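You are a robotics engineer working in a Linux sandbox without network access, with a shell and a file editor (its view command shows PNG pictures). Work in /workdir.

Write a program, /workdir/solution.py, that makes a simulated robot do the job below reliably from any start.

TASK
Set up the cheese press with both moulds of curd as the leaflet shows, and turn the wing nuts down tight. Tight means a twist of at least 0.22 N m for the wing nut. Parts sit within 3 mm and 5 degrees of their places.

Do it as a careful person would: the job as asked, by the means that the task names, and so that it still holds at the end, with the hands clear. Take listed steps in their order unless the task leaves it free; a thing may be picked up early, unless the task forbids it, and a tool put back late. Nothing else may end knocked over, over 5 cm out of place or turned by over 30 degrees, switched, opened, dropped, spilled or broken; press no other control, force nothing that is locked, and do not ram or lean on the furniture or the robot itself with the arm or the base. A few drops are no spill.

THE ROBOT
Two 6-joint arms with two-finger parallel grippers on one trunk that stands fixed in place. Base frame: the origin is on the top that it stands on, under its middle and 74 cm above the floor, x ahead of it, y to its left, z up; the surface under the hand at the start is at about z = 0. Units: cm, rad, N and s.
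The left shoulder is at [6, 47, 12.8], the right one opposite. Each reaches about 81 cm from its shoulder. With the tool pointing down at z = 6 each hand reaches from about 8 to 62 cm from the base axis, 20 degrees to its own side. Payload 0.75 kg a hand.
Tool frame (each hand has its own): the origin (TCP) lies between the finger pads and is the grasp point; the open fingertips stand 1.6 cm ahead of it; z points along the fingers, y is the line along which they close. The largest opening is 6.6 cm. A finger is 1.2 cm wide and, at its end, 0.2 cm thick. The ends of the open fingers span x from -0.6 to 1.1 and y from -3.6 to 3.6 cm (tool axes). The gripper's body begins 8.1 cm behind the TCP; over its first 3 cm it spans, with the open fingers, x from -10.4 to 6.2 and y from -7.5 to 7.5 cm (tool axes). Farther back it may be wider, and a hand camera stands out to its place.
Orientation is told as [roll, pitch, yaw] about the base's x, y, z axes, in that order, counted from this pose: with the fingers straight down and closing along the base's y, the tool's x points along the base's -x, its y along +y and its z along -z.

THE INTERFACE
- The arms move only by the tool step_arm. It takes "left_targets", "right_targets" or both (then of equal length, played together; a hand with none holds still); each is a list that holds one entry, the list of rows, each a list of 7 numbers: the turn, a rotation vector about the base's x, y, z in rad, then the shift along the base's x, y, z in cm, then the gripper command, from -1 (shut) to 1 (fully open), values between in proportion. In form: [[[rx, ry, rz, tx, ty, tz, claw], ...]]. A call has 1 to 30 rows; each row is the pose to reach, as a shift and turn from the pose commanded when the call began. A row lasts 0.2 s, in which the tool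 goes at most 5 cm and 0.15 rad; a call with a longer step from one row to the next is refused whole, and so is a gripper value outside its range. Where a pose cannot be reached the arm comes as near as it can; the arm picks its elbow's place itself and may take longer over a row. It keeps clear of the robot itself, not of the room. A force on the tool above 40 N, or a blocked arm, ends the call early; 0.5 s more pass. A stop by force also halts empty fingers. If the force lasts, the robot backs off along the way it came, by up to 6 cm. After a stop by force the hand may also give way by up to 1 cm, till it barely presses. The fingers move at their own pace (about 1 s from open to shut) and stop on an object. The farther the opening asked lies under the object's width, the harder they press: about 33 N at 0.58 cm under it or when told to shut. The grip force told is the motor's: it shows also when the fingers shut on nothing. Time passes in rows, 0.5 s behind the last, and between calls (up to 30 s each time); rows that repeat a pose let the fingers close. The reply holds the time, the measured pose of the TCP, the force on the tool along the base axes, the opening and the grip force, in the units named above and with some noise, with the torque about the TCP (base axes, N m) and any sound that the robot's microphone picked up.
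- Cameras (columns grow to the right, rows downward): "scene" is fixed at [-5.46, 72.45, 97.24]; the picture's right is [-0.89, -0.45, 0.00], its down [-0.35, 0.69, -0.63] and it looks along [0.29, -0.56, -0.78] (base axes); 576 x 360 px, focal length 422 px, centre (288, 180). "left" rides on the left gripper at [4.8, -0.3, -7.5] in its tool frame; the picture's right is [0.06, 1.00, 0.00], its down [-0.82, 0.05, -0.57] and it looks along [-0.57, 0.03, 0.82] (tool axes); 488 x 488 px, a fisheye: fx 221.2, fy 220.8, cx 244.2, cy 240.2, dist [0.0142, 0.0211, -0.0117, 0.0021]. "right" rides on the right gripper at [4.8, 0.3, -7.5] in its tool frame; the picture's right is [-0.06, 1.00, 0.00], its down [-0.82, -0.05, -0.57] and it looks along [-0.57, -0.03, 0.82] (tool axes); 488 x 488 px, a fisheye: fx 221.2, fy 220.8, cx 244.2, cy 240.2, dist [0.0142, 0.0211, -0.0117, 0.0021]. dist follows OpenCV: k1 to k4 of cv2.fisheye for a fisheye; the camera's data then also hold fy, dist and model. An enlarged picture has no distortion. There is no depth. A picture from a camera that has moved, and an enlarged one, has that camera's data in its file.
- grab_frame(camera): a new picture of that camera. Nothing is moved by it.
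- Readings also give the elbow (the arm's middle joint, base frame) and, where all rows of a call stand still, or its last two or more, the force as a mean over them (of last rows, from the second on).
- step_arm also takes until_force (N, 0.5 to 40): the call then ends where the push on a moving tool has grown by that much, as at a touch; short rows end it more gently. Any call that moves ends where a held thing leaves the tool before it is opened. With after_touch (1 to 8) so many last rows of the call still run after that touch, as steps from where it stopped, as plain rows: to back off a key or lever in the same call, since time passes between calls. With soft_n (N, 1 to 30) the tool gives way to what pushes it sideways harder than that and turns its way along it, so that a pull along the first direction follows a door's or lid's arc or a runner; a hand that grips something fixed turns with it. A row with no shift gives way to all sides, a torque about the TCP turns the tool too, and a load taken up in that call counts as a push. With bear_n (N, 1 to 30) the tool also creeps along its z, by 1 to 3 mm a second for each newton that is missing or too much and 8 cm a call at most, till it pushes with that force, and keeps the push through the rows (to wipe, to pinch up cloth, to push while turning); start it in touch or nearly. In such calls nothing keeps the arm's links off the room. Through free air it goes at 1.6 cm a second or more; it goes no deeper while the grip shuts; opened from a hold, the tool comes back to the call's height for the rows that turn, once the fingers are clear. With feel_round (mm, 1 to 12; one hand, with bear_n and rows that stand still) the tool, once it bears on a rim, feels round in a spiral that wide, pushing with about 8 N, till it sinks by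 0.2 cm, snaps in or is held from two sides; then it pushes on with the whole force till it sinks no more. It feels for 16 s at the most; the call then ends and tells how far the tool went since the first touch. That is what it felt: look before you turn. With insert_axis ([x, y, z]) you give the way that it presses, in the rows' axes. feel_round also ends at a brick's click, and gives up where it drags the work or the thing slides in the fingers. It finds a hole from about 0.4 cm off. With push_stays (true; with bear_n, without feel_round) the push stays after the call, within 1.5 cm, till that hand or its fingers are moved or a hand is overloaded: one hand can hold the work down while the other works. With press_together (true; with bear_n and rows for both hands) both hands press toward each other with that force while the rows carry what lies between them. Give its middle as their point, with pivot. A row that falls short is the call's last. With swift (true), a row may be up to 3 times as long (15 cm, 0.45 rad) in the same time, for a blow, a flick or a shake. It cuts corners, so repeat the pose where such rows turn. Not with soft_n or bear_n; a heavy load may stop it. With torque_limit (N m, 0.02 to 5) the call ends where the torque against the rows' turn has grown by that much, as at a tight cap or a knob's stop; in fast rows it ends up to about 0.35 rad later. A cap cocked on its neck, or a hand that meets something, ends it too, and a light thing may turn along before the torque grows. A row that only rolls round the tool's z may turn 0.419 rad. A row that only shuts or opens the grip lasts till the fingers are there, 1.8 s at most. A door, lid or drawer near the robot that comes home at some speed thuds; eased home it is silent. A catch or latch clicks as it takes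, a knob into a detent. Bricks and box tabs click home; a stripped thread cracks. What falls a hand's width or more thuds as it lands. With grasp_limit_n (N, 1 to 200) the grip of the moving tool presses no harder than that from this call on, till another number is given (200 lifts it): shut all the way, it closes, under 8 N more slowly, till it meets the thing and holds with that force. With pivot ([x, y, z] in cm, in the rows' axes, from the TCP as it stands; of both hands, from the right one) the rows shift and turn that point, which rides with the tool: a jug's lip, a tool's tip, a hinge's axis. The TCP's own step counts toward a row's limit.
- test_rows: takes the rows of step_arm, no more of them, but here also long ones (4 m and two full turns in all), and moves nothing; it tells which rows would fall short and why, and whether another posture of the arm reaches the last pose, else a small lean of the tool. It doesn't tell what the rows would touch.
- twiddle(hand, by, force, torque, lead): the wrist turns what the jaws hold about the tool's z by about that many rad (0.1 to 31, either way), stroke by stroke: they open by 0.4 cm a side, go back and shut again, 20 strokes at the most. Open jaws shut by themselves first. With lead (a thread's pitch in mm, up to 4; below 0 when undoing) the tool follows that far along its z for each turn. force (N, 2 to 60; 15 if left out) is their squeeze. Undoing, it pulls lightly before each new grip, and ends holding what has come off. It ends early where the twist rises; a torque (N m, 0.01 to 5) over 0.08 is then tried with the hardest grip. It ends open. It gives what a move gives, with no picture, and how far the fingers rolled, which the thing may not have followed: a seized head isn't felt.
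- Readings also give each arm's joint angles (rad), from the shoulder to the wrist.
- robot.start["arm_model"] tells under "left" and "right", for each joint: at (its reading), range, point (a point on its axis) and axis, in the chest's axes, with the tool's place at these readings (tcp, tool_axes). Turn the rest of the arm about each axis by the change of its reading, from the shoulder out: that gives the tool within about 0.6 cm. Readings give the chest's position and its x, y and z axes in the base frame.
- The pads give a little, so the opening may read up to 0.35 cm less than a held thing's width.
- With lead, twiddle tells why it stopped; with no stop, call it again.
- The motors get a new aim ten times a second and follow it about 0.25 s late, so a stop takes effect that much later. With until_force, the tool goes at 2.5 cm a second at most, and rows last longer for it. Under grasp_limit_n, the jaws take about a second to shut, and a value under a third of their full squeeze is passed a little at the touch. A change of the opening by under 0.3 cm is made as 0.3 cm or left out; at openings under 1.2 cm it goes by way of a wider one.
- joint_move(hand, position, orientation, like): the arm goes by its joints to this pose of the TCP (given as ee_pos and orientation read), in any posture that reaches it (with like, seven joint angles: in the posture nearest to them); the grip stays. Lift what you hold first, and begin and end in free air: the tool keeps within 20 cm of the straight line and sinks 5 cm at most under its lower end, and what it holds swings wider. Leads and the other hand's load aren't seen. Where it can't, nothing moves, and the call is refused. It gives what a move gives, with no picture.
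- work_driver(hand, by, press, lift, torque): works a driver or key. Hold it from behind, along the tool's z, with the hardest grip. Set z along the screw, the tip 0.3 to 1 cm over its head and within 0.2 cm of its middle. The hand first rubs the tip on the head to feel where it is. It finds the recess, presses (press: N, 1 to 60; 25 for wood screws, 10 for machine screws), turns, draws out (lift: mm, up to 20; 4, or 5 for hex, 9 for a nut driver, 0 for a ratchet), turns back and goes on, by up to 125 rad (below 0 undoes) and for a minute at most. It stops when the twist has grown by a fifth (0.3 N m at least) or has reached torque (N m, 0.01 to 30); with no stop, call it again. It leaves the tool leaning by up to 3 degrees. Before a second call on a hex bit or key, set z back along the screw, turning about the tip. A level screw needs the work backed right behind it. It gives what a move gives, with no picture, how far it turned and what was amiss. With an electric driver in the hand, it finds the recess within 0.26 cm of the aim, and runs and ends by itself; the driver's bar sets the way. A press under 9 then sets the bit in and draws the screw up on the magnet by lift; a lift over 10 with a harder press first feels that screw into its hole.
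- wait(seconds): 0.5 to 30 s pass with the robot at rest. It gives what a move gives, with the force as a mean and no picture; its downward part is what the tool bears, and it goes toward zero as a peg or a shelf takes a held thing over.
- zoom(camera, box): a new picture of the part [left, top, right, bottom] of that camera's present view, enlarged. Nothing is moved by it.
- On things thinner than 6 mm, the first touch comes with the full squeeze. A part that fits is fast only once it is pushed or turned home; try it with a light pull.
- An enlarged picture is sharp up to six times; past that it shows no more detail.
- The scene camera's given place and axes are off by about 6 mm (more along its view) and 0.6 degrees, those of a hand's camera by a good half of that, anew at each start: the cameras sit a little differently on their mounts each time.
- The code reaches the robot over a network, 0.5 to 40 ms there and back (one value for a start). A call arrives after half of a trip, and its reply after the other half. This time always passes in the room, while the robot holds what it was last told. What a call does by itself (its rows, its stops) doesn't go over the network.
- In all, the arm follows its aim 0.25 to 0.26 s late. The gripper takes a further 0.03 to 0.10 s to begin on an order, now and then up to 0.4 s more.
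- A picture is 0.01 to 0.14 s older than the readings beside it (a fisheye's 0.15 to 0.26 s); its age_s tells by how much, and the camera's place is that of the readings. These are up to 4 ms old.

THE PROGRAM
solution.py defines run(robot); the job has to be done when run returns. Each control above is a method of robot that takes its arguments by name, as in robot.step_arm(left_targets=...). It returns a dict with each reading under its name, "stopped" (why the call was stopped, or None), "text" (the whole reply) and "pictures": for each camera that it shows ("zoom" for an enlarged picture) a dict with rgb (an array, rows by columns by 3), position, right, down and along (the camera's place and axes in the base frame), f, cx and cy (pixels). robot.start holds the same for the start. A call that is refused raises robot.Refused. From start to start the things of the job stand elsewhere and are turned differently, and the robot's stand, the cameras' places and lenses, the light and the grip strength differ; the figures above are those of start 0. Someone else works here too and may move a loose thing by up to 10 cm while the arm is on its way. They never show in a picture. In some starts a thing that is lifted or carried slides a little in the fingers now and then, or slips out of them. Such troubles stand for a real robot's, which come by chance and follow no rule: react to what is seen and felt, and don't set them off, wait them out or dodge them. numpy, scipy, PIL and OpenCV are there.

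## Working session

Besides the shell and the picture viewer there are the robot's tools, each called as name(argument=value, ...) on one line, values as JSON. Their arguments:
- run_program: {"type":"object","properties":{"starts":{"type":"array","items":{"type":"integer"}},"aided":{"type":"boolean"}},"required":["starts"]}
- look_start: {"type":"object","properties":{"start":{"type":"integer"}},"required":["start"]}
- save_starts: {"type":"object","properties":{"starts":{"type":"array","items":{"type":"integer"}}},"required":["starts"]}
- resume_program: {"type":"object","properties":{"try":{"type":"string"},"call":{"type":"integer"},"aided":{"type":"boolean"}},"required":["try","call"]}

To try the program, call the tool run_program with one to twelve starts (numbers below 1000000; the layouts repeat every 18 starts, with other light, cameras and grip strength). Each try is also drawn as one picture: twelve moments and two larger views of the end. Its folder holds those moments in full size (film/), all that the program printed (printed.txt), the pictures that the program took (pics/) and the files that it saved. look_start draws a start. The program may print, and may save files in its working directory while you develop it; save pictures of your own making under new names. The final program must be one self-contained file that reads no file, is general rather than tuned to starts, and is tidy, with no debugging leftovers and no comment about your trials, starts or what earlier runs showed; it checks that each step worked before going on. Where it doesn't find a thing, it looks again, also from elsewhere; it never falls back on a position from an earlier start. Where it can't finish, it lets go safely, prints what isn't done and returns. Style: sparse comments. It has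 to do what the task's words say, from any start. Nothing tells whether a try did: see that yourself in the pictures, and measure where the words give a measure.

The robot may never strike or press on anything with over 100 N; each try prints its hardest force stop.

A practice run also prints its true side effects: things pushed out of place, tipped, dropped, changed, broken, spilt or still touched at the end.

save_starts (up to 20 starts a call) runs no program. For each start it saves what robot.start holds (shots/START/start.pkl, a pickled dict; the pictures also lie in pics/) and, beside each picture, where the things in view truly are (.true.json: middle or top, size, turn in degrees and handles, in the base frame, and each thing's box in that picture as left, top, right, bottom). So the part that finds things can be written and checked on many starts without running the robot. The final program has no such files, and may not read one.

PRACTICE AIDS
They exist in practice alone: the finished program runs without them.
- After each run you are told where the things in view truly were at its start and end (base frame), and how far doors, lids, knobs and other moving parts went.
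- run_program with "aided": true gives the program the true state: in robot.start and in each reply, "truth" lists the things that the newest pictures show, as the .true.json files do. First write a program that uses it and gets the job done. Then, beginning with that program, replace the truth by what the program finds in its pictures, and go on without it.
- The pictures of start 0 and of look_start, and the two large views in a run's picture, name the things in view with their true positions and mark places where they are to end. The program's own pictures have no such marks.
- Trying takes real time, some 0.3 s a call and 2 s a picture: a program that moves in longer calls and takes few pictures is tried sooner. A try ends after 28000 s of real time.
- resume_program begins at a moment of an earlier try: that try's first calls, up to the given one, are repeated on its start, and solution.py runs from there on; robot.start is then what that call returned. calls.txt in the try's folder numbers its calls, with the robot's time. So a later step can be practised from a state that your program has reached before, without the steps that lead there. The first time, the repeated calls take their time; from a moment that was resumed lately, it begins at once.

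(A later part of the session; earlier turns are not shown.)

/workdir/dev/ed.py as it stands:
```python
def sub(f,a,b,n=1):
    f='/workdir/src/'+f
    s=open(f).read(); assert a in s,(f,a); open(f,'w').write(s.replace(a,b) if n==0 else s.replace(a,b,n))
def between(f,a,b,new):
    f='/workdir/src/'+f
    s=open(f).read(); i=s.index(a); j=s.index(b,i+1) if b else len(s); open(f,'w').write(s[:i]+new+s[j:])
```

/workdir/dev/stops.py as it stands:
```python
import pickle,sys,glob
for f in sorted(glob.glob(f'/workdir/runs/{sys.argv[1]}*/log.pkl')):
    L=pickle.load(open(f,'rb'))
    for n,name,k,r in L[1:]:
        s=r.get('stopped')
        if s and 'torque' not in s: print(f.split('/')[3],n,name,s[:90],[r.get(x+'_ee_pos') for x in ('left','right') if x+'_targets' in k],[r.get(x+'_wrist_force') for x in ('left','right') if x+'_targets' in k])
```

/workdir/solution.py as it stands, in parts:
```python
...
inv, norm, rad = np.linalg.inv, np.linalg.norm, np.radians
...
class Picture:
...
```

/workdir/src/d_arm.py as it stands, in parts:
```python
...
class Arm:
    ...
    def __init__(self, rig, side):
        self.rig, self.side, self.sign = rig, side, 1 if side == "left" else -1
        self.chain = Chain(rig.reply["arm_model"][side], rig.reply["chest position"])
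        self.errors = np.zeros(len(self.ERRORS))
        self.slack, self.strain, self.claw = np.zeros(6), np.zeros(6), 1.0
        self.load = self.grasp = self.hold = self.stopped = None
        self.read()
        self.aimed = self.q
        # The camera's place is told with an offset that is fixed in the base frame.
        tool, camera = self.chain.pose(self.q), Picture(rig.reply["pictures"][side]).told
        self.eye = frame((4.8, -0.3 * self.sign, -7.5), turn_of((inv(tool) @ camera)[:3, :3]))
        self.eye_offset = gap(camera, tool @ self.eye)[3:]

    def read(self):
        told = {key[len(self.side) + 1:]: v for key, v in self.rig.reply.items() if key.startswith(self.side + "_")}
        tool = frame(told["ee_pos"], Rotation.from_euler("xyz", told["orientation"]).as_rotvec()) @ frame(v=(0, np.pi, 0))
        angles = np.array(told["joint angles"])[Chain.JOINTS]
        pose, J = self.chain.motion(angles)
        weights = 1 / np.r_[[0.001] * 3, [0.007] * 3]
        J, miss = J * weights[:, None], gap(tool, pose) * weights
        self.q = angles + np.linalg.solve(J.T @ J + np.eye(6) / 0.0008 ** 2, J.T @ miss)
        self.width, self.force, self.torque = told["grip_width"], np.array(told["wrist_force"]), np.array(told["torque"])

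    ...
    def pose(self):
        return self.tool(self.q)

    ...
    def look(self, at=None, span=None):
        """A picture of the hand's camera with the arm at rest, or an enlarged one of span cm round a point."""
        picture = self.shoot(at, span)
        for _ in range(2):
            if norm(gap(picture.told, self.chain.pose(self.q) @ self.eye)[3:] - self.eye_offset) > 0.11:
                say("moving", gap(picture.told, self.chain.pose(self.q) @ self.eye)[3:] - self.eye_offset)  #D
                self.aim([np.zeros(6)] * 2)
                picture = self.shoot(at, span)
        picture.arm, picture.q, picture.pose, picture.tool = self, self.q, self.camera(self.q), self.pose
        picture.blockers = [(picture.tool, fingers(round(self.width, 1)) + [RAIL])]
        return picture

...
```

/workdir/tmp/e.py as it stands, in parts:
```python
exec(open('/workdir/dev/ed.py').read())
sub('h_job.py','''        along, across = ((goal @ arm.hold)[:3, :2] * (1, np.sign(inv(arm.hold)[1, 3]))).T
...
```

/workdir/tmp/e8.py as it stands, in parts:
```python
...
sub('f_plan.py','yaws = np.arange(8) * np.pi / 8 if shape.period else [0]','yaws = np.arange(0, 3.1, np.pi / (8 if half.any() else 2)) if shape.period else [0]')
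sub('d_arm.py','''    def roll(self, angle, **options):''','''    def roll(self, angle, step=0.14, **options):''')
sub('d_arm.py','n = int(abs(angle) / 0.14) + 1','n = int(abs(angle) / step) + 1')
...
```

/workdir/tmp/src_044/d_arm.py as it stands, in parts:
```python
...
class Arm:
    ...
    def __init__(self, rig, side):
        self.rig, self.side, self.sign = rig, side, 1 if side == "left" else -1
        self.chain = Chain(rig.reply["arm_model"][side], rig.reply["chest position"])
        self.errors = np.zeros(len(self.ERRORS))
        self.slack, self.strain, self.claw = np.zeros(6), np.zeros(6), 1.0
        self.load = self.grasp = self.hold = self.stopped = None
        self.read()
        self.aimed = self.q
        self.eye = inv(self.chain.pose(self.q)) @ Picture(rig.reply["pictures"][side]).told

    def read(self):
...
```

```bash
cd /workdir && for r in 030 037 038 043 050; do python dev/stops.py $r | grep -v "left the tool" | cut -c1-230; done; python - <<'EOF'
import glob,re,numpy as np
np.set_printoptions(precision=2,suppress=True,linewidth=200)
for run in ('037','038','043','050','051'):
    E=[];N=[]
    for d in sorted(glob.glob(f'runs/{run}_*')):
        L=[l for l in open(d+'/notes.txt') if 'moving' not in l]
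        for i,l in enumerate(L):
            if ' sink ' in l and ' sink ' not in L[i-1]:
                v=re.findall(r'\[([^\]]*)\]',l)
                off=np.array(v[1].split(),float)[:2]
                P=[np.array(x.split(','),float) for x in v[4:] if ',' in x]
                P=[p for p in P if p[2]>17.3]
                if P:
                    p=P[0]; y=min((abs((p[1]-s*10.8+2.5)%5-2.5),(p[1]-s*10.8+2.5)%5-2.5) for s in (1,-1))[1]
                    t=np.array([(p[0]+2.5)%5-2.5,y])
                    E.append(np.r_[off,t]); N.append(sum('settle' in x for x in L[i-8:i]))
    E=np.array(E); print(run,len(E),'believed rms',np.sqrt((E[:,:2]**2).sum(1).mean()),'true rms',np.sqrt((E[:,2:]**2).sum(1).mean()),'diff rms',np.sqrt(((E[:,2:]-E[:,:2])**2).sum(1).mean()),'settles',np.mean(N),np.mean(np.array(N)==8))
EOF
```

```text
030_start160 596 step_arm stopped in row 4 (right hand): the force on the tool passed its limit at 49 N (the reading [[23.17, -16.48, 18.71]] [[-3.0, -5.1, 4.9]]
030_start160 602 step_arm stopped in row 7 (right hand): the force on the tool passed its limit at 41 N (the reading [[23.3, -16.53, 18.9]] [[-2.7, -2.1, 4.3]]
030_start160 608 step_arm stopped in row 7 (right hand): the force on the tool passed its limit at 40 N (the reading [[23.66, -16.64, 19.04]] [[1.8, 1.7, -2.9]]
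030_start160 609 step_arm stopped in row 3 (right hand): the force on the tool passed its limit at 40 N (the reading [[23.51, -16.76, 19.09]] [[-0.1, -1.9, 1.3]]
030_start160 618 step_arm stopped in row 1 (right hand): the force on the tool passed its limit at 48 N (the reading [[23.54, -16.42, 18.61]] [[-0.4, -0.2, -0.1]]
030_start160 624 step_arm stopped in row 1 (right hand): the force on the tool passed its limit at 48 N (the reading [[23.37, -16.36, 18.39]] [[0.3, 0.2, -0.4]]
030_start160 630 step_arm stopped in row 1 (right hand): the force on the tool passed its limit at 48 N (the reading [[23.59, -16.8, 18.2]] [[-0.6, 0.0, 0.3]]
030_start160 636 step_arm stopped in row 1 (right hand): the force on the tool passed its limit at 47 N (the reading [[23.45, -16.45, 18.54]] [[0.0, -0.8, 0.2]]
030_start160 640 step_arm stopped in row 3 (right hand): the force on the tool passed its limit at 40 N (the reading [[23.22, -16.71, 18.63]] [[-0.2, 0.9, 1.2]]
030_start162 565 step_arm stopped in row 7 (right hand): the force on the tool passed its limit at 44 N (the reading [[22.55, -11.79, 18.79]] [[-3.3, -4.6, -0.2]]
037 18 believed rms 0.13232955494186138 true rms 0.22484562605386743 diff rms 0.14476033833739002 settles 4.388888888888889 0.2222222222222222
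038 22 believed rms 0.1281866536805536 true rms 0.20113315354397837 diff rms 0.13542861252670788 settles 4.7272727272727275 0.22727272727272727
043 24 believed rms 0.1359840676942217 true rms 0.21889875894272823 diff rms 0.1454590434910574 settles 3.75 0.08333333333333333
050 11 believed rms 0.10496752744626224 true rms 0.18090680674665843 diff rms 0.14051852029342826 settles 4.818181818181818 0.2727272727272727
051 26 believed rms 0.12528429209663056 true rms 0.220139815711603 diff rms 0.12680997291526105 settles 4.384615384615385 0.23076923076923078
```

```bash
cd /workdir && python - <<'EOF'
import glob,re,numpy as np
np.set_printoptions(precision=2,suppress=True,linewidth=200)
S=[]
for d in sorted(glob.glob('runs/0[345][0-9]_*')):
    if int(d[5:8])<37: continue
    try: L=[l for l in open(d+'/notes.txt') if 'moving' not in l]
    except: continue
    for i,l in enumerate(L):
        if (' sink ' in l or ' entry ' in l) and 'settle' in L[i-1]:
            v=re.findall(r'\[([^\]]*)\]',l)
            off=np.array(v[1 if ' sink ' in l else 2].split(),float)[:2]
            j=i-1;c=[]
            while 'settle' in L[j]: c.insert(0,float(L[j].split()[2])); j-=1
            S.append((c,np.hypot(*off),'nut' if ' sink ' in l else l.split()[2]))
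print(len(S))
for name,sel in (('converged',lambda c:c[-1]<2),('ran out',lambda c:len(c)==8 and c[-1]>=2),('no step',lambda c:len(c)<8 and c[-1]>=2)):
    for kind in ('nut','1.82','4.92','2.20'):
        e=[o for c,o,k in S if sel(c) and k==kind]
        if e: print(name,kind,len(e),'rms %.3f max %.2f'%(np.sqrt(np.mean(np.square(e))),max(e)))
for c,o,k in S:
    if len(c)==8 and c[-1]>=2: print(k,np.array(c),'%.2f'%o)
EOF
```

```text
717
converged nut 87 rms 0.127 max 0.29
converged 1.82 94 rms 0.093 max 0.20
converged 4.92 78 rms 0.114 max 0.29
converged 2.20 93 rms 0.139 max 0.36
ran out nut 17 rms 0.120 max 0.26
ran out 1.82 19 rms 0.109 max 0.19
ran out 4.92 21 rms 0.134 max 0.21
ran out 2.20 20 rms 0.145 max 0.29
no step nut 3 rms 0.126 max 0.17
no step 1.82 7 rms 0.090 max 0.14
no step 4.92 9 rms 0.108 max 0.14
no step 2.20 8 rms 0.182 max 0.30
0.40 [17.69  6.26  2.15  4.56  2.03  2.13  4.48  5.18] 0.11
6.92 [ 5.95  5.89  2.17  8.83  8.98  3.47  6.4  42.92] 0.08
1.82 [ 9.16  2.3   2.44  2.35 14.27  7.64 10.26  4.61] 0.11
4.92 [ 2.95  7.38  5.39 18.06  6.85  2.54  2.46  3.08] 0.18
1.82 [4.08 4.02 3.75 3.55 3.77 8.23 5.21 6.41] 0.04
1.82 [ 2.33  6.55  3.55  8.17  3.3   2.74 16.78  3.52] 0.10
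0.58 [7.74 3.79 3.59 3.8  2.52 9.73 2.98 2.36] 0.08
4.92 [12.4   4.26 12.78  5.81  4.82  7.55 23.36 32.51] 0.19
1.82 [10.76  3.1   3.15  5.15  2.97  3.11  2.22  3.4 ] 0.02
1.82 [14.48  3.55  3.78  8.67  7.9   2.81  2.8   3.17] 0.04
0.58 [21.84  3.08 11.11 11.15 14.16 14.32 18.86 13.43] 0.01
0.40 [27.14 10.97  8.   17.06 11.78  6.3   8.95  3.58] 0.11
4.92 [45.93  6.74 12.47  3.61  2.28  9.16  5.82  4.16] 0.11
0.40 [16.44  8.01  4.63  4.59 36.78  7.09  4.81 12.53] 0.13
6.92 [41.07  5.07 12.54  4.79  4.7  12.44 15.39 13.94] 0.13
nut [42.69  6.28 10.86  9.94  9.8  11.71 11.2  11.2 ] 0.09
0.40 [34.77 14.14  4.65  7.03 10.01  8.66 39.15  6.4 ] 0.25
2.20 [ 7.8   7.35  5.69 12.71  2.78  5.97  2.3   8.09] 0.13
6.92 [15.01  5.28 18.99  5.53  2.69  5.38  7.25  3.07] 0.13
2.20 [17.32 13.31  4.86  2.11 22.43 16.28  2.84 20.77] 0.07
nut [3.49 4.63 3.33 3.14 6.05 5.35 6.13 7.39] 0.06
0.58 [ 4.12 15.02  8.5   3.62  4.04 10.33  3.64  4.56] 0.07
0.40 [ 2.08  2.69  5.36  4.31  7.95 14.86  5.55  3.9 ] 0.13
2.20 [ 2.76  5.6   4.62 19.95  9.31  5.97 11.52 18.75] 0.21
0.58 [12.44  4.42  5.65  6.06 15.85  7.36 19.71  2.97] 0.04
1.82 [20.35  7.08  4.14  4.38  3.41  6.91  3.64  3.  ] 0.19
2.20 [11.63  7.1   4.22  2.62  3.63 29.38  6.27  7.33] 0.16
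1.82 [18.43 16.96  4.14  2.43 13.14  3.37  4.88  2.57] 0.09
nut [7.39 8.86 3.89 3.81 8.58 2.57 7.67 7.78] 0.18
nut [ 5.52 11.63 12.56  8.19  5.29  4.24  4.95 14.76] 0.09
0.40 [13.77  3.27  7.67 14.43 19.92  2.17  3.37  2.78] 0.03
6.92 [ 7.45  2.97  3.76  5.15 17.66  6.9  15.68  4.12] 0.01
1.82 [ 8.08  6.96  6.16  4.12  7.21  8.11  4.19 12.86] 0.11
6.92 [ 2.76 10.46 23.27 20.64  5.98  4.09  2.08  4.64] 0.16
0.58 [14.94 14.05  2.22  2.21  2.3  10.59  4.61  7.18] 0.12
6.92 [ 3.55  4.69  6.74 24.54  4.56  4.76 13.62  5.59] 0.23
4.92 [ 4.08 38.69  4.67  6.38  4.1   8.31 29.56  2.57] 0.06
nut [ 6.04 37.15  5.6   4.94 17.99 10.09  3.24 17.85] 0.08
0.58 [3.26 4.87 3.7  3.24 3.21 2.9  3.03 3.9 ] 0.07
4.92 [ 8.38 22.45 15.61 12.65  2.03  2.02  2.12 17.83] 0.21
1.82 [ 7.02  7.86  7.03 10.42  6.16  3.7  13.06  2.8 ] 0.05
2.20 [ 3.93  2.89 14.54  2.71  2.26  7.66  4.73  5.54] 0.04
4.92 [13.23  3.22  5.21  4.79  4.04 11.33  9.48  3.22] 0.07
1.82 [20.28  6.93 21.54  7.52  4.08  3.32  2.52  2.74] 0.16
0.40 [20.39  4.    3.62  5.61  5.19  9.13 10.79  9.36] 0.06
2.20 [42.15  9.76  3.35  3.03  4.49  5.61  3.27  3.26] 0.08
nut [2.72 4.13 8.2  5.4  4.53 5.59 4.86 2.07] 0.02
nut [ 8.6   2.11  2.4   3.3   6.11 14.93  7.53  5.41] 0.04
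0.58 [21.65 14.66 12.29  2.89  4.76  7.07  5.56  2.83] 0.17
0.40 [21.57  4.92  7.39  2.18  3.56  7.07  4.98  6.19] 0.07
4.92 [ 2.57  2.92 13.87  4.35  4.34  7.5  11.78 10.18] 0.09
1.82 [ 5.89  7.32  4.21  5.19  8.26  7.91 17.86  4.81] 0.07
1.82 [6.92 2.24 9.14 8.   7.18 5.23 7.33 3.62] 0.09
0.40 [4.29 5.36 7.59 7.58 6.93 6.97 8.58 7.7 ] 0.09
0.40 [ 3.92 12.47 24.6  17.13  7.85 36.75 28.97  2.65] 0.16
2.20 [ 2.02  2.89 10.53 10.03  3.85  4.59  4.05 26.31] 0.10
0.40 [ 3.6   4.55  4.94  2.44  2.2   3.   10.06  5.8 ] 0.11
4.92 [ 6.85  5.22 23.29  9.54 10.73  6.71 10.32  9.05] 0.13
4.92 [ 5.19  6.7   4.27  8.39  3.06  3.48  4.13 10.16] 0.03
1.82 [2.07 4.09 4.97 4.86 9.41 3.73 4.17 4.94] 0.09
0.58 [ 9.    5.48  5.6   7.55  5.99  8.77  8.98 22.48] 0.07
4.92 [11.09  7.41 10.82 11.76 10.78 17.56 10.31  5.96] 0.21
1.82 [13.94  9.09  4.48 10.91  4.24  5.47  2.31  6.86] 0.18
nut [13.8   3.33 11.42  8.42  4.65  6.41  5.02  3.67] 0.02
0.58 [30.47  4.81  3.83  4.15  6.09  3.31  2.52  2.9 ] 0.21
0.58 [31.19 12.9  10.36  8.95  6.04  3.8   2.74  4.1 ] 0.08
2.20 [ 5.58  2.99  3.31  4.66  3.83  4.54  5.51 16.49] 0.13
2.20 [39.09  5.74  5.69 17.17  4.87  4.67  9.83 21.51] 0.19
2.20 [33.72 33.79 20.25 20.85 12.17 11.51 24.74 10.19] 0.18
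0.40 [ 3.96  6.39  4.94 47.23 13.44 14.21 14.28  2.93] 0.03
6.92 [ 5.44  5.95 25.65  5.05  4.16  6.87 10.11  2.39] 0.05
6.92 [6.98 6.58 7.44 5.47 4.34 6.46 8.73 8.08] 0.18
0.58 [17.31 12.12 14.05 10.72  8.99  3.41  3.4   3.52] 0.06
0.40 [11.18 10.7   8.51  9.02 16.89 11.23  6.85 17.5 ] 0.03
0.40 [ 2.16 68.44 30.8   3.87  5.03  6.01 41.28  2.93] 0.23
2.20 [ 2.27 11.05  8.93  5.2   7.47  4.52  9.62 13.54] 0.19
6.92 [ 9.74 10.04  7.25  7.37  6.53  6.92  5.61  6.31] 0.09
6.92 [ 6.47  5.86  7.33  6.84 10.6  15.77  2.25  2.25] 0.04
2.20 [ 2.97 11.35  4.04 11.22  2.15  2.75  4.06 17.15] 0.05
4.92 [27.68  3.33  3.53 11.73  9.37  5.91  3.34  2.23] 0.16
nut [3.69 9.73 8.71 3.55 2.13 2.75 2.49 2.91] 0.18
2.20 [ 4.27  5.24  4.33 12.8  22.53  6.67 34.45  4.16] 0.08
2.20 [ 4.21  6.71 20.03  8.2  16.38  3.37  2.67  2.35] 0.04
2.20 [ 2.82  4.13  4.77 12.46 32.78  3.13 18.48  3.37] 0.13
6.92 [ 9.65  7.83 13.45  5.98  6.99  8.04  3.09  2.59] 0.08
1.82 [11.37  2.93  3.35 10.   10.07  5.    5.8   6.48] 0.12
2.20 [ 5.49  2.81  2.49 12.94 11.04 22.96  5.2   5.49] 0.23
0.58 [ 8.49  5.61  3.66  3.55  3.08 14.91  3.29  2.64] 0.23
6.92 [ 3.79  5.01  8.24  2.61  5.31  5.9  13.59  7.73] 0.05
4.92 [ 8.56  4.98 17.92  3.53  5.75  6.81  7.79  5.59] 0.08
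4.92 [ 9.99  2.35  9.72  2.11  4.    3.42 11.08  4.13] 0.15
4.92 [18.64 45.44  5.81 11.    2.27 11.89 15.01  3.06] 0.15
4.92 [11.77  5.59  5.18 15.09 10.53  8.72 16.33  5.25] 0.15
0.40 [ 4.27 10.39  5.98  3.89 12.27  6.99  9.15 10.31] 0.11
6.92 [3.82 2.88 3.71 6.67 6.45 2.94 8.41 3.24] 0.08
0.40 [ 6.01 16.64  5.64  3.7  12.87  3.83 30.89 10.5 ] 0.06
2.20 [ 3.25  6.25  2.21 13.95 15.22 16.49  7.96  9.27] 0.08
1.82 [7.28 5.13 5.54 7.93 5.74 5.41 2.49 4.38] 0.11
0.58 [21.8   3.38  3.62  3.2   6.04  4.67  5.28 22.11] 0.15
0.40 [22.8   2.23 17.15  2.29  2.07 11.78  9.44  6.5 ] 0.16
0.40 [28.46  3.17 11.4  12.99 13.47 22.24 17.6  30.24] 0.04
4.92 [9.31 9.4  2.55 3.08 4.92 5.52 2.76 3.46] 0.04
2.20 [ 3.45  5.14  5.41  2.11  2.75  3.08 10.18  3.48] 0.06
6.92 [23.07  3.28 10.07  5.36  9.97  5.94  5.93 13.06] 0.05
4.92 [24.48  3.11  3.02  3.33  3.53  3.94  3.56  8.9 ] 0.03
nut [12.13  7.2   5.76  6.5   7.3   4.42  4.65  3.94] 0.04
6.92 [4.22 8.29 2.54 4.22 8.27 3.4  4.8  7.11] 0.07
4.92 [22.84  6.76 15.59  4.15  4.37 13.48 13.62  5.52] 0.17
nut [12.02  6.29  3.71  2.39  2.82  2.81  2.45  3.55] 0.06
0.58 [9.6  4.58 2.87 6.49 9.81 9.37 7.51 8.13] 0.05
0.40 [20.36 20.31  9.16 21.6  18.56  2.92 40.74  6.58] 0.16
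6.92 [11.88  6.92  5.29  3.31  4.12 30.44  8.56  5.61] 0.20
0.58 [14.78  9.2   5.38  2.08  2.36  3.55  7.04  6.34] 0.21
nut [2.81 3.05 3.79 3.82 2.4  5.96 2.45 2.4 ] 0.09
nut [13.27  2.05  3.01  3.01  3.29 12.11  6.37 15.57] 0.15
0.40 [13.25  4.97  3.62  7.2   4.06  5.13 13.89  3.2 ] 0.07
nut [7.46 4.63 2.26 2.78 2.69 9.38 6.63 4.59] 0.03
2.20 [13.88 12.72  2.87  7.96  2.87  4.65  9.4   5.67] 0.11
0.40 [5.22 7.07 7.45 9.36 2.77 3.49 2.53 3.1 ] 0.09
1.82 [ 2.37  3.18 14.47  2.02  9.1   4.98 21.71  3.32] 0.05
nut [ 4.43  5.21  5.55  4.65  5.84  9.22 17.43  5.14] 0.18
2.20 [ 5.18  2.52  7.82  3.75  6.48 17.47  6.47  5.52] 0.29
4.92 [ 3.96 10.1   4.17  7.52  3.12  3.07 10.71  2.17] 0.09
nut [13.    6.55  4.16  3.66  6.23  7.5   5.5   6.2 ] 0.26
0.58 [ 3.01  6.81  5.06 20.27  6.8   3.43 24.11  3.27] 0.06
6.92 [ 9.54  7.24 15.77 12.9   6.72 24.64 11.65  4.08] 0.08
4.92 [2.34 2.56 3.92 3.74 4.76 8.94 9.11 8.42] 0.16
0.58 [54.95 11.52 12.9   8.12 11.7   4.46  2.66  2.24] 0.12
0.40 [15.11  9.34 24.84  3.13  3.95  3.45 12.89 10.62] 0.02
0.58 [8.82 9.02 4.89 7.56 5.33 5.38 8.45 6.87] 0.10
0.40 [ 2.82 10.17  3.83  6.52  3.38 13.3  13.37 21.23] 0.03
4.92 [ 7.58 20.84 11.8   2.78  3.23  3.18  8.34  2.06] 0.06
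1.82 [ 2.38  2.94  3.11  3.71  8.66  4.7   4.68 22.28] 0.11
1.82 [ 2.88 23.16  4.43  3.72  4.42  6.43  4.41  4.79] 0.14
nut [ 2.35  4.49  5.1   5.2   3.89  4.86  3.89 10.88] 0.09
0.40 [9.08 2.22 5.44 6.14 5.54 9.68 4.51 4.48] 0.02
```

```bash
cd /workdir && python - <<'EOF'
exec(open('/workdir/dev/ed.py').read())
between('d_arm.py',"        # The camera's place is told with","\n    def read(self):",'''        self.eye = inv(self.chain.pose(self.q)) @ Picture(rig.reply["pictures"][side]).told
''')
sub('d_arm.py','''@ self.eye)[3:] - self.eye_offset) > 0.11:''','''@ self.eye)[3:]) > 0.25:''')
sub('d_arm.py','''@ self.eye)[3:] - self.eye_offset)  #D''','''@ self.eye)[3:])  #D''')
EOF
diff -r src tmp/src_044; ./final.sh; cat dev/main_final.py; grep -n "#" solution.py | grep -v "# ---" ; grep -n "open(\|import \|print(" solution.py
```

```text
diff -r src/d_arm.py tmp/src_044/d_arm.py
224,233d223
<     def shoot(self, at, span):
<         if at is None:
<             return Picture(self.rig.robot.grab_frame(camera=self.side)["pictures"][self.side])
<         lens = self.rig.lenses[self.side]
<         lens.pose = self.camera(self.q)
<         half, size = np.clip(span * lens.scale(at) / 2, 41, 115), np.array(lens.rgb.shape[1::-1])
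<         middle = np.clip(lens.project(at), half, size - half)
<         box = [*map(float, middle - half), *map(float, middle + half)]
<         return Picture(self.rig.robot.zoom(camera=self.side, box=box)["pictures"]["zoom"])
< 
235,244c225,240
<         """A picture of the hand's camera with the arm at rest, or an enlarged one of span cm round a point."""
<         picture = self.shoot(at, span)
<         for _ in range(2):
<             if norm(gap(picture.told, self.chain.pose(self.q) @ self.eye)[3:]) > 0.25:
<                 say("moving", gap(picture.told, self.chain.pose(self.q) @ self.eye)[3:])  #D
<                 self.aim([np.zeros(6)] * 2)
<                 picture = self.shoot(at, span)
<         picture.arm, picture.q, picture.pose, picture.tool = self, self.q, self.camera(self.q), self.pose
<         picture.blockers = [(picture.tool, fingers(round(self.width, 1)) + [RAIL])]
<         return picture
---
>         """A picture of the hand's camera, or an enlarged one of span cm round a point."""
>         if at is None:
>             data = self.rig.robot.grab_frame(camera=self.side)["pictures"][self.side]
>         else:
>             lens = self.rig.lenses[self.side]
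>             lens.pose = self.camera(self.q)
>             half, size = np.clip(span * lens.scale(at) / 2, 41, 115), np.array(lens.rgb.shape[1::-1])
>             middle = np.clip(lens.project(at), half, size - half)
>             box = [*map(float, middle - half), *map(float, middle + half)]
>             data = self.rig.robot.zoom(camera=self.side, box=box)["pictures"]["zoom"]
>         picture = Picture(data)
>         picture.arm, picture.width = self, self.width
>         picture.q = self.chain.solve(picture.told @ inv(self.eye), self.q)
>         if picture.q is None:
>             picture.q = self.q
>         return self.locate(picture)
248a245,249
> 
>     def locate(self, picture):
>         picture.pose, picture.tool = self.camera(picture.q), self.tool(picture.q)
>         picture.blockers = [(picture.tool, fingers(round(picture.width, 1)) + [RAIL])]
>         return picture
diff -r src/h_job.py tmp/src_044/h_job.py
103,104c103
<         if arm.height_over(chosen.take) < 1.1:
<             arm.settle(chosen.take, 0.08, tries=3)
---
>         arm.settle(chosen.take, 0.08, tries=3)
106c105
<             if 0.08 < arm.height_over(chosen.take) < 1.1:
---
>             if arm.height_over(chosen.take) > 0.08:
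190c189
<         """Go down in short steps till the part rests or is caught. Below the neck it is left to be guided."""
---
>         """Go down in short steps till the part rests. Below the neck it is left to be guided."""
193,194c192,193
<             at_mouth, pressing = height > seat.entry - 0.5, arm.force[2] > 8
<             if behind > (0.22 if height < near or at_mouth and pressing else 0.8) or pressing and height > seat.entry - 1.2 > 0:
---
>             at_mouth = height > seat.entry - 0.5
>             if behind > (0.22 if height < near or at_mouth and arm.force[2] > 8 else 0.8):
1969 solution.py


def run(robot):
    job = Job(robot)
    try:
        job.work()
    except (Trouble, Halt) as trouble:
        print(f"Cannot go on: {trouble}.")
    finally:
        job.wind_up()
501:    # Joint zeros, tilt and shift of the arm's base, turn and shift of the camera on its mount.
791:# Ranges of log(red / green) and log(blue / green), taken against the table's grey.
1059:# Height of the fingertips on the part, its width there, the spare opening, the squeeze, and where and how it is taken.
1067:# A part's place: on what (None for the table), where on that, and how high above it the part begins to engage
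1068:# and to be guided.
1519:# For a seated part: the least share of its outline that has to show, and the most that it may seem off in cm and degrees.
2:import collections
3:import contextlib
4:import functools
5:import itertools
7:import cv2
8:import numpy as np
9:from scipy.spatial import ConvexHull
10:from scipy.spatial.transform import Rotation
1958:        print("Not in place: " + ", ".join(f"{n} x {name}" for name, n in undone.items()) if undone
1967:        print(f"Cannot go on: {trouble}.")
```

```bash
cd /workdir && cp solution.py tmp/solution_052.py && rm -rf tmp/src_052 && cp -r src tmp/src_052
```

```text
(no output)
```

run_program(starts=[241,242,243,244,245,246,247,248,249,250,251,252])

```text
start 241: the program ran to its end; ended at 1198 s after 690 calls; force stops 0; side effects: none; picture: runs/052_start241/film.png
truly, at the start (base frame, cm): whey pan middle [12.8, 19.7, 1.2], turned -97.0 degrees; press bar middle [40.4, -33.0, 1.0], turned -90.0 degrees; cheese mould middle [31.5, 15.5, 2.6], turned -113.0 degrees; follower middle [29.7, 33.1, 2.0], turned -93.0 degrees; press spring middle [15.1, -26.5, 1.5], turned -66.0 degrees; spring collar middle [21.2, -35.6, 0.5], turned -96.0 degrees; cheese mould middle [26.4, 24.8, 2.6], turned -71.0 degrees; follower middle [21.9, 38.0, 2.0], turned -72.0 degrees; press spring middle [24.0, -23.4, 1.5], turned -84.0 degrees; spring collar middle [32.2, -24.4, 0.5], turned -123.0 degrees; wing nut middle [7.2, -32.6, 1.3], turned -87.0 degrees; wing nut middle [34.0, -46.6, 1.3], turned -94.0 degrees; leaflet middle [49.0, 13.3, 13.3], turned -94.0 degrees; water jug middle [63.0, -55.0, 10.5], turned -75.0 degrees
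truly, at the end (base frame, cm): whey pan middle [24.9, -4.9, 3.0], turned -90.0 degrees; press bar middle [25.0, -4.9, 10.2], turned -90.0 degrees; cheese mould middle [24.8, -8.8, 4.8], turned -132.0 degrees; follower middle [24.9, -8.8, 7.2], turned 31.0 degrees; press spring middle [25.0, -15.7, 12.7], turned -95.0 degrees; spring collar middle [25.0, -15.8, 14.8], turned -51.0 degrees; cheese mould middle [25.0, -1.1, 4.8], turned 47.0 degrees; follower middle [25.0, -1.1, 7.2], turned -87.0 degrees; press spring middle [24.9, 5.8, 12.7], turned -31.0 degrees; spring collar middle [25.0, 5.8, 14.8], turned 168.0 degrees; wing nut middle [25.0, 5.8, 16.5], turned 141.0 degrees; wing nut middle [25.0, -15.8, 16.5], turned 121.0 degrees
The press is set up and both wing nuts are tight.

start 242: the program ran to its end; ended at 1290 s after 770 calls; force stops 0; side effects: none; picture: runs/052_start242/film.png
truly, at the start (base frame, cm): whey pan middle [9.0, 25.9, 1.2], turned -116.0 degrees; press bar middle [31.2, -32.0, 1.0], turned -69.0 degrees; cheese mould middle [25.6, 20.0, 2.6], turned -79.0 degrees; follower middle [30.3, 38.5, 2.0], turned -116.0 degrees; press spring middle [2.6, -14.7, 1.5], turned -123.0 degrees; spring collar middle [6.7, -22.7, 0.5], turned -120.0 degrees; cheese mould middle [29.3, 29.1, 2.6], turned -113.0 degrees; follower middle [22.3, 43.8, 2.0], turned -87.0 degrees; press spring middle [29.9, -15.6, 1.5], turned -55.0 degrees; spring collar middle [15.2, -29.1, 0.5], turned -100.0 degrees; wing nut middle [4.9, -33.4, 1.3], turned -71.0 degrees; wing nut middle [18.3, -36.4, 1.3], turned -74.0 degrees; leaflet middle [47.9, 35.5, 13.3], turned -88.0 degrees; water jug middle [58.0, -50.0, 10.5], turned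 -75.0 degrees
truly, at the end (base frame, cm): whey pan middle [20.0, 0.1, 3.0], turned -90.0 degrees; press bar middle [20.0, 0.0, 10.2], turned -90.0 degrees; cheese mould middle [19.9, -3.9, 4.8], turned -47.0 degrees; follower middle [20.0, 3.8, 7.2], turned -129.0 degrees; press spring middle [19.9, -10.7, 12.7], turned 133.0 degrees; spring collar middle [20.0, 10.8, 14.8], turned 41.0 degrees; cheese mould middle [20.0, 3.9, 4.8], turned 7.0 degrees; follower middle [20.0, -3.8, 7.2], turned 165.0 degrees; press spring middle [20.0, 10.8, 12.7], turned -126.0 degrees; spring collar middle [20.0, -10.9, 14.8], turned -137.0 degrees; wing nut middle [20.0, 10.8, 16.5], turned -8.0 degrees; wing nut middle [20.0, -10.8, 16.5], turned 136.0 degrees; leaflet middle [47.9, 35.5, 13.3], turned -88.0 degrees; water jug middle [58.0, -50.0, 10.5], turned -75.0 degrees
The press is set up and both wing nuts are tight.

start 243: the program ran to its end; ended at 1286 s after 782 calls; force stops 0; side effects: none; picture: runs/052_start243/film.png
truly, at the start (base frame, cm): whey pan middle [7.5, 19.4, 1.2], turned -87.0 degrees; press bar middle [35.5, -25.9, 1.0], turned -95.0 degrees; cheese mould middle [28.7, 21.1, 2.6], turned -118.0 degrees; follower middle [31.9, 36.3, 2.0], turned -67.0 degrees; press spring middle [19.2, -20.6, 1.5], turned -84.0 degrees; spring collar middle [17.0, -29.7, 0.5], turned -88.0 degrees; cheese mould middle [22.0, 32.2, 2.6], turned -61.0 degrees; follower middle [29.9, 45.5, 2.0], turned -102.0 degrees; press spring middle [23.0, -25.3, 1.5], turned -95.0 degrees; spring collar middle [12.0, -24.6, 0.5], turned -59.0 degrees; wing nut middle [12.5, -31.7, 1.3], turned -101.0 degrees; wing nut middle [23.1, -36.7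, 1.3], turned -45.0 degrees; leaflet middle [52.0, 23.9, 13.3], turned -82.0 degrees; water jug middle [63.0, -50.0, 10.5], turned -75.0 degrees
truly, at the end (base frame, cm): whey pan middle [24.9, 0.1, 3.0], turned -90.0 degrees; press bar middle [25.0, -0.1, 10.2], turned -90.0 degrees; cheese mould middle [24.9, 4.0, 4.8], turned -13.0 degrees; follower middle [24.9, 3.9, 7.2], turned -6.0 degrees; press spring middle [25.0, 10.9, 12.7], turned 120.0 degrees; spring collar middle [25.0, -10.8, 14.8], turned -57.0 degrees; cheese mould middle [24.9, -3.9, 4.8], turned -45.0 degrees; follower middle [24.9, -3.8, 7.2], turned 152.0 degrees; press spring middle [25.0, -10.7, 12.7], turned -50.0 degrees; spring collar middle [25.0, 10.7, 14.8], turned 141.0 degrees; wing nut middle [25.0, 10.8, 16.5], turned -163.0 degrees; wing nut middle [25.0, -10.8, 16.5], turned 137.0 degrees; leaflet middle [52.0, 23.9, 13.3], turned -82.0 degrees
The press is set up and both wing nuts are tight.

start 244: the program ran to its end; ended at 1295 s after 790 calls; force stops 0; side effects: none; picture: runs/052_start244/film.png
truly, at the start (base frame, cm): whey pan middle [9.1, 22.4, 1.2], turned -110.0 degrees; press bar middle [38.9, -16.5, 1.0], turned -117.0 degrees; cheese mould middle [23.7, 19.5, 2.6], turned -123.0 degrees; follower middle [27.8, 42.1, 2.0], turned -68.0 degrees; press spring middle [13.9, -23.7, 1.5], turned -51.0 degrees; spring collar middle [25.4, -27.5, 0.5], turned -75.0 degrees; cheese mould middle [30.2, 29.5, 2.6], turned -64.0 degrees; follower middle [16.6, 37.9, 2.0], turned -97.0 degrees; press spring middle [26.0, -19.4, 1.5], turned -88.0 degrees; spring collar middle [18.0, -28.6, 0.5], turned -70.0 degrees; wing nut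 middle [8.6, -31.9, 1.3], turned -101.0 degrees; wing nut middle [17.8, -39.0, 1.3], turned -115.0 degrees; leaflet middle [50.0, 36.9, 13.3], turned -97.0 degrees; water jug middle [58.0, -50.0, 10.5], turned -75.0 degrees
truly, at the end (base frame, cm): whey pan middle [20.0, 0.1, 3.0], turned -90.0 degrees; press bar middle [20.0, -0.1, 10.2], turned -90.0 degrees; cheese mould middle [19.9, -3.8, 4.8], turned 176.0 degrees; follower middle [20.0, 3.8, 7.2], turned -98.0 degrees; press spring middle [20.0, -10.8, 12.7], turned -104.0 degrees; spring collar middle [20.0, 10.7, 14.8], turned -132.0 degrees; cheese mould middle [20.0, 3.9, 4.8], turned 12.0 degrees; follower middle [19.9, -3.9, 7.2], turned -174.0 degrees; press spring middle [20.1, 10.7, 12.7], turned -88.0 degrees; spring collar middle [20.0, -10.7, 14.8], turned 44.0 degrees; wing nut middle [20.0, 10.8, 16.5], turned -6.0 degrees; wing nut middle [20.0, -10.8, 16.5], turned 122.0 degrees; leaflet middle [50.0, 36.9, 13.3], turned -97.0 degrees; water jug middle [58.0, -50.0, 10.5], turned -75.0 degrees
The press is set up and both wing nuts are tight.

start 245: the program ran to its end; ended at 1197 s after 701 calls; force stops 0; side effects: none; picture: runs/052_start245/film.png
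truly, at the start (base frame, cm): whey pan middle [15.2, 26.2, 1.2], turned -123.0 degrees; press bar middle [47.0, -21.6, 1.0], turned -118.0 degrees; cheese mould middle [37.3, 31.7, 2.6], turned -96.0 degrees; follower middle [37.5, 52.4, 2.0], turned -99.0 degrees; press spring middle [34.1, -15.9, 1.5], turned -103.0 degrees; spring collar middle [12.4, -7.9, 0.5], turned -118.0 degrees; cheese mould middle [36.2, 41.5, 2.6], turned -99.0 degrees; follower middle [26.6, 50.0, 2.0], turned -99.0 degrees; press spring middle [23.5, -8.1, 1.5], turned -58.0 degrees; spring collar middle [28.4, -18.5, 0.5], turned -81.0 degrees; wing nut middle [22.9, -25.0, 1.3], turned -60.0 degrees; wing nut middle [18.6, -16.2, 1.3], turned -68.0 degrees
truly, at the end (base frame, cm): whey pan middle [29.9, 10.1, 3.0], turned -90.0 degrees; press bar middle [30.0, 10.0, 10.2], turned -90.0 degrees; cheese mould middle [29.9, 13.9, 4.8], turned -5.0 degrees; follower middle [30.0, 6.1, 7.2], turned -173.0 degrees; press spring middle [29.9, -0.8, 12.7], turned -57.0 degrees; spring collar middle [30.0, 20.9, 14.8], turned 168.0 degrees; cheese mould middle [29.9, 6.1, 4.8], turned -91.0 degrees; follower middle [29.9, 13.9, 7.2], turned -159.0 degrees; press spring middle [29.9, 20.7, 12.7], turned -104.0 degrees; spring collar middle [30.0, -0.8, 14.8], turned -84.0 degrees; wing nut middle [30.0, 20.8, 16.5], turned -13.0 degrees; wing nut middle [30.0, -0.8, 16.5], turned 33.0 degrees; leaflet middle [54.7, 50.9, 13.3], turned -95.0 degrees
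The press is set up and both wing nuts are tight.

start 246: the program ran to its end; ended at 1189 s after 708 calls; force stops 0; side effects: none; picture: runs/052_start246/film.png
truly, at the start (base frame, cm): whey pan middle [18.3, 20.4, 1.2], turned -122.0 degrees; press bar middle [40.9, -29.3, 1.0], turned -94.0 degrees; cheese mould middle [35.4, 21.3, 2.6], turned -68.0 degrees; follower middle [36.7, 39.9, 2.0], turned -98.0 degrees; press spring middle [11.8, -14.0, 1.5], turned -70.0 degrees; spring collar middle [11.5, -20.3, 0.5], turned -72.0 degrees; cheese mould middle [36.2, 31.6, 2.6], turned -99.0 degrees; follower middle [20.7, 39.6, 2.0], turned -60.0 degrees; press spring middle [23.4, -22.9, 1.5], turned -63.0 degrees; spring collar middle [22.7, -27.6, 0.5], turned -81.0 degrees; wing nut middle [10.1, -32.8, 1.3], turned -100.0 degrees; wing nut middle [24.7, -37.2, 1.3], turned -56.0 degrees; leaflet middle [56.7, 19.7, 13.3], turned -91.0 degrees; water jug middle [68.0, -50.0, 10.5], turned -75.0 degrees
truly, at the end (base frame, cm): whey pan middle [29.9, 0.1, 3.0], turned -90.0 degrees; press bar middle [30.0, 0.0, 10.2], turned -90.0 degrees; cheese mould middle [29.9, -3.8, 4.8], turned -115.0 degrees; follower middle [29.9, -3.8, 7.2], turned 157.0 degrees; press spring middle [29.9, 10.7, 12.7], turned -71.0 degrees; spring collar middle [30.0, -10.8, 14.8], turned -71.0 degrees; cheese mould middle [29.8, 4.0, 4.8], turned 20.0 degrees; follower middle [29.9, 3.9, 7.2], turned -75.0 degrees; press spring middle [29.9, -10.8, 12.7], turned -109.0 degrees; spring collar middle [29.9, 10.8, 14.8], turned -81.0 degrees; wing nut middle [30.0, 10.8, 16.5], turned 24.0 degrees; wing nut middle [30.0, -10.8, 16.5], turned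 122.0 degrees
The press is set up and both wing nuts are tight.

start 247: the program ran to its end; ended at 1163 s after 690 calls; force stops 0; side effects: none; picture: runs/052_start247/film.png
truly, at the start (base frame, cm): whey pan middle [7.4, 17.6, 1.2], turned -77.0 degrees; press bar middle [36.7, -33.1, 1.0], turned -93.0 degrees; cheese mould middle [27.9, 14.5, 2.6], turned -103.0 degrees; follower middle [26.9, 36.1, 2.0], turned -111.0 degrees; press spring middle [8.4, -21.2, 1.5], turned -62.0 degrees; spring collar middle [16.4, -31.1, 0.5], turned -91.0 degrees; cheese mould middle [30.6, 23.2, 2.6], turned -99.0 degrees; follower middle [13.1, 32.1, 2.0], turned -68.0 degrees; press spring middle [25.4, -25.4, 1.5], turned -116.0 degrees; spring collar middle [26.7, -31.5, 0.5], turned -110.0 degrees; wing nut middle [2.2, -34.6, 1.3], turned -47.0 degrees; wing nut middle [30.7, -42.2, 1.3], turned -82.0 degrees; leaflet middle [47.3, 22.6, 13.3], turned -90.0 degrees; water jug middle [58.0, -55.0, 10.5], turned -75.0 degrees
truly, at the end (base frame, cm): whey pan middle [19.9, -4.9, 3.0], turned 90.0 degrees; press bar middle [20.0, -5.0, 10.2], turned -90.0 degrees; cheese mould middle [19.9, -8.8, 4.8], turned -131.0 degrees; follower middle [19.9, -8.9, 7.2], turned -138.0 degrees; press spring middle [19.9, 5.8, 12.7], turned -51.0 degrees; spring collar middle [20.0, -15.8, 14.8], turned -46.0 degrees; cheese mould middle [19.9, -1.1, 4.8], turned 35.0 degrees; follower middle [19.9, -1.2, 7.2], turned -54.0 degrees; press spring middle [19.9, -15.8, 12.7], turned -128.0 degrees; spring collar middle [20.0, 5.8, 14.8], turned -70.0 degrees; wing nut middle [20.0, 5.8, 16.5], turned -12.0 degrees; wing nut middle [20.0,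 -15.8, 16.5], turned 121.0 degrees; water jug middle [58.0, -55.0, 10.5], turned -75.0 degrees; leaflet middle [47.3, 22.6, 13.3], turned -90.0 degrees
The press is set up and both wing nuts are tight.

start 248: the program ran to its end; ended at 1201 s after 722 calls; force stops 0; side effects: none; picture: runs/052_start248/film.png
truly, at the start (base frame, cm): whey pan middle [7.1, 21.9, 1.2], turned -89.0 degrees; press bar middle [35.8, -25.9, 1.0], turned -115.0 degrees; cheese mould middle [31.7, 23.8, 2.6], turned -81.0 degrees; follower middle [31.7, 47.5, 2.0], turned -87.0 degrees; press spring middle [9.4, -2.5, 1.5], turned -121.0 degrees; spring collar middle [20.8, -27.2, 0.5], turned -120.0 degrees; cheese mould middle [22.0, 29.5, 2.6], turned -62.0 degrees; follower middle [21.8, 38.3, 2.0], turned -111.0 degrees; press spring middle [14.0, -10.5, 1.5], turned -59.0 degrees; spring collar middle [14.1, -20.3, 0.5], turned -81.0 degrees; wing nut middle [9.2, -30.1, 1.3], turned -111.0 degrees; wing nut middle [18.4, -33.6, 1.3], turned -73.0 degrees; leaflet middle [47.7, 39.3, 13.3], turned -88.0 degrees; water jug middle [63.0, -45.0, 10.5], turned -75.0 degrees
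truly, at the end (base frame, cm): whey pan middle [24.9, 5.1, 3.0], turned -90.0 degrees; press bar middle [25.0, 4.9, 10.2], turned -90.0 degrees; cheese mould middle [24.9, 1.1, 4.8], turned -37.0 degrees; follower middle [24.9, 1.1, 7.2], turned -87.0 degrees; press spring middle [24.9, 15.8, 12.7], turned -18.0 degrees; spring collar middle [25.0, 15.8, 14.7], turned 64.0 degrees; cheese mould middle [25.0, 8.9, 4.8], turned 10.0 degrees; follower middle [25.0, 8.9, 7.2], turned -126.0 degrees; press spring middle [24.9, -5.8, 12.7], turned -82.0 degrees; spring collar middle [25.0, -5.8, 14.8], turned -69.0 degrees; wing nut middle [25.0, 15.8, 16.5], turned -172.0 degrees; wing nut middle [25.0, -5.8, 16.5], turned 138.0 degrees; leaflet middle [47.7, 39.3, 13.3], turned -88.0 degrees; water jug middle [63.0, -45.0, 10.5], turned -75.0 degrees
The press is set up and both wing nuts are tight.

start 249: the program ran to its end; ended at 1238 s after 755 calls; force stops 0; side effects: none; picture: runs/052_start249/film.png
truly, at the start (base frame, cm): whey pan middle [24.9, 38.4, 1.2], turned -87.0 degrees; press bar middle [46.5, -9.2, 1.0], turned -114.0 degrees; cheese mould middle [36.8, 28.5, 2.6], turned -118.0 degrees; follower middle [39.0, 52.6, 2.0], turned -95.0 degrees; press spring middle [18.7, -0.7, 1.5], turned -107.0 degrees; spring collar middle [12.1, -8.2, 0.5], turned -81.0 degrees; cheese mould middle [38.0, 40.7, 2.6], turned -100.0 degrees; follower middle [27.1, 54.7, 2.0], turned -99.0 degrees; press spring middle [32.5, -12.5, 1.5], turned -58.0 degrees; spring collar middle [18.9, -7.8, 0.5], turned -58.0 degrees; wing nut middle [20.2, -30.8, 1.3], turned -67.0 degrees; wing nut middle [25.0, -30.6, 1.3], turned -97.0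 degrees; leaflet middle [56.1, 28.1, 13.3], turned -98.0 degrees
truly, at the end (base frame, cm): whey pan middle [30.0, 10.1, 3.0], turned -90.0 degrees; press bar middle [29.9, 10.0, 10.2], turned -90.0 degrees; cheese mould middle [30.0, 13.9, 4.8], turned 12.0 degrees; follower middle [30.0, 6.1, 7.2], turned -154.0 degrees; press spring middle [30.0, 20.9, 12.7], turned 12.0 degrees; spring collar middle [29.9, 20.8, 14.8], turned -126.0 degrees; cheese mould middle [30.0, 6.1, 4.8], turned -144.0 degrees; follower middle [30.0, 13.9, 7.2], turned -166.0 degrees; press spring middle [29.9, -0.7, 12.7], turned -21.0 degrees; spring collar middle [30.1, -0.8, 14.8], turned -120.0 degrees; wing nut middle [30.0, 20.8, 16.5], turned 15.0 degrees; wing nut middle [30.0, -0.8, 16.5], turned 105.0 degrees
The press is set up and both wing nuts are tight.

start 250: the program ran to its end; ended at 1162 s after 697 calls; force stops 0; side effects: none; picture: runs/052_start250/film.png
truly, at the start (base frame, cm): whey pan middle [12.6, 18.3, 1.2], turned -77.0 degrees; press bar middle [33.6, -33.1, 1.0], turned -102.0 degrees; cheese mould middle [36.0, 9.0, 2.6], turned -51.0 degrees; follower middle [33.5, 35.9, 2.0], turned -51.0 degrees; press spring middle [20.9, -24.5, 1.5], turned -58.0 degrees; spring collar middle [13.3, -26.9, 0.5], turned -95.0 degrees; cheese mould middle [39.8, 27.1, 2.6], turned -79.0 degrees; follower middle [25.0, 39.4, 2.0], turned -106.0 degrees; press spring middle [21.9, -28.7, 1.5], turned -88.0 degrees; spring collar middle [15.5, -21.4, 0.5], turned -117.0 degrees; wing nut middle [20.9, -40.2, 1.3], turned -78.0 degrees; wing nut middle [13.4, -34.0, 1.3], turned -84.0 degrees; leaflet middle [57.8, 26.5, 13.3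], turned -90.0 degrees; water jug middle [63.0, -55.0, 10.5], turned -75.0 degrees
truly, at the end (base frame, cm): whey pan middle [24.9, -5.0, 3.0], turned -90.0 degrees; press bar middle [25.0, -5.0, 10.2], turned -90.0 degrees; cheese mould middle [24.9, -1.2, 4.8], turned -8.0 degrees; follower middle [24.9, -9.0, 7.2], turned -111.0 degrees; press spring middle [25.0, 5.7, 12.7], turned -27.0 degrees; spring collar middle [25.0, -15.7, 14.8], turned -105.0 degrees; cheese mould middle [24.9, -9.0, 4.8], turned -137.0 degrees; follower middle [25.0, -1.2, 7.2], turned -124.0 degrees; press spring middle [25.0, -15.7, 12.7], turned -153.0 degrees; spring collar middle [25.0, 5.8, 14.7], turned -93.0 degrees; wing nut middle [25.0, -15.8, 16.5], turned 107.0 degrees; wing nut middle [25.0, 5.8, 16.5], turned -52.0 degrees
The press is set up and both wing nuts are tight.

start 251: the program ran to its end; ended at 1320 s after 798 calls; force stops 0; side effects: none; picture: runs/052_start251/film.png
truly, at the start (base frame, cm): whey pan middle [8.4, 22.5, 1.2], turned -89.0 degrees; press bar middle [33.1, -25.0, 1.0], turned -77.0 degrees; cheese mould middle [27.3, 26.1, 2.6], turned -82.0 degrees; follower middle [32.3, 47.3, 2.0], turned -109.0 degrees; press spring middle [21.2, -14.6, 1.5], turned -80.0 degrees; spring collar middle [7.5, -13.0, 0.5], turned -108.0 degrees; cheese mould middle [29.5, 34.0, 2.6], turned -88.0 degrees; follower middle [21.5, 46.8, 2.0], turned -77.0 degrees; press spring middle [35.8, -7.9, 1.5], turned -53.0 degrees; spring collar middle [23.6, -21.5, 0.5], turned -53.0 degrees; wing nut middle [6.5, -26.7, 1.3], turned -55.0 degrees; wing nut middle [17.3, -32.3, 1.3], turned -102.0 degrees; leaflet middle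 [52.0, 41.6, 13.3], turned -102.0 degrees; water jug middle [63.0, -45.0, 10.5], turned -75.0 degrees
truly, at the end (base frame, cm): whey pan middle [24.9, 5.1, 3.0], turned -90.0 degrees; press bar middle [25.0, 5.0, 10.2], turned -90.0 degrees; cheese mould middle [24.9, 1.1, 4.8], turned -63.0 degrees; follower middle [25.0, 1.1, 7.2], turned 107.0 degrees; press spring middle [25.0, -5.9, 12.7], turned -120.0 degrees; spring collar middle [24.9, 15.8, 14.8], turned -79.0 degrees; cheese mould middle [25.0, 8.9, 4.8], turned 3.0 degrees; follower middle [25.0, 8.8, 7.2], turned -18.0 degrees; press spring middle [25.0, 15.7, 12.7], turned -127.0 degrees; spring collar middle [25.0, -5.8, 14.8], turned -54.0 degrees; wing nut middle [25.0, -5.8, 16.5], turned 137.0 degrees; wing nut middle [25.0, 15.8, 16.5], turned 17.0 degrees; leaflet middle [52.0, 41.6, 13.3], turned -102.0 degrees
The press is set up and both wing nuts are tight.

start 252: the program ran to its end; ended at 1245 s after 745 calls; force stops 0; side effects: none; picture: runs/052_start252/film.png
truly, at the start (base frame, cm): whey pan middle [8.5, 16.8, 1.2], turned -119.0 degrees; press bar middle [39.6, -27.9, 1.0], turned -117.0 degrees; cheese mould middle [40.9, 9.5, 2.6], turned -82.0 degrees; follower middle [32.0, 40.7, 2.0], turned -88.0 degrees; press spring middle [15.0, -23.0, 1.5], turned -104.0 degrees; spring collar middle [7.4, -18.5, 0.5], turned -107.0 degrees; cheese mould middle [26.7, 29.3, 2.6], turned -77.0 degrees; follower middle [21.6, 46.3, 2.0], turned -92.0 degrees; press spring middle [24.3, -23.1, 1.5], turned -100.0 degrees; spring collar middle [25.7, -32.0, 0.5], turned -130.0 degrees; wing nut middle [14.4, -35.8, 1.3], turned -85.0 degrees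; wing nut middle [20.9, -42.4, 1.3], turned -88.0 degrees; leaflet middle [50.7, 38.3, 13.3], turned -96.0 degrees; water jug middle [63.0, -50.0, 10.5], turned -75.0 degrees
truly, at the end (base frame, cm): whey pan middle [24.9, 0.1, 3.0], turned -90.0 degrees; press bar middle [25.0, 0.0, 10.2], turned -90.0 degrees; cheese mould middle [24.9, 3.9, 4.8], turned 44.0 degrees; follower middle [25.0, -3.8, 7.2], turned -117.0 degrees; press spring middle [25.0, -10.8, 12.7], turned -133.0 degrees; spring collar middle [25.0, 10.8, 14.8], turned -97.0 degrees; cheese mould middle [24.9, -3.9, 4.8], turned -91.0 degrees; follower middle [25.0, 3.9, 7.2], turned -137.0 degrees; press spring middle [25.0, 10.9, 12.7], turned 155.0 degrees; spring collar middle [25.0, -10.8, 14.8], turned -102.0 degrees; wing nut middle [25.0, 10.8, 16.5], turned -11.0 degrees; wing nut middle [25.0, -10.8, 16.5], turned 122.0 degrees; leaflet middle [50.7, 38.3, 13.3], turned -96.0 degrees
The press is set up and both wing nuts are tight.
```

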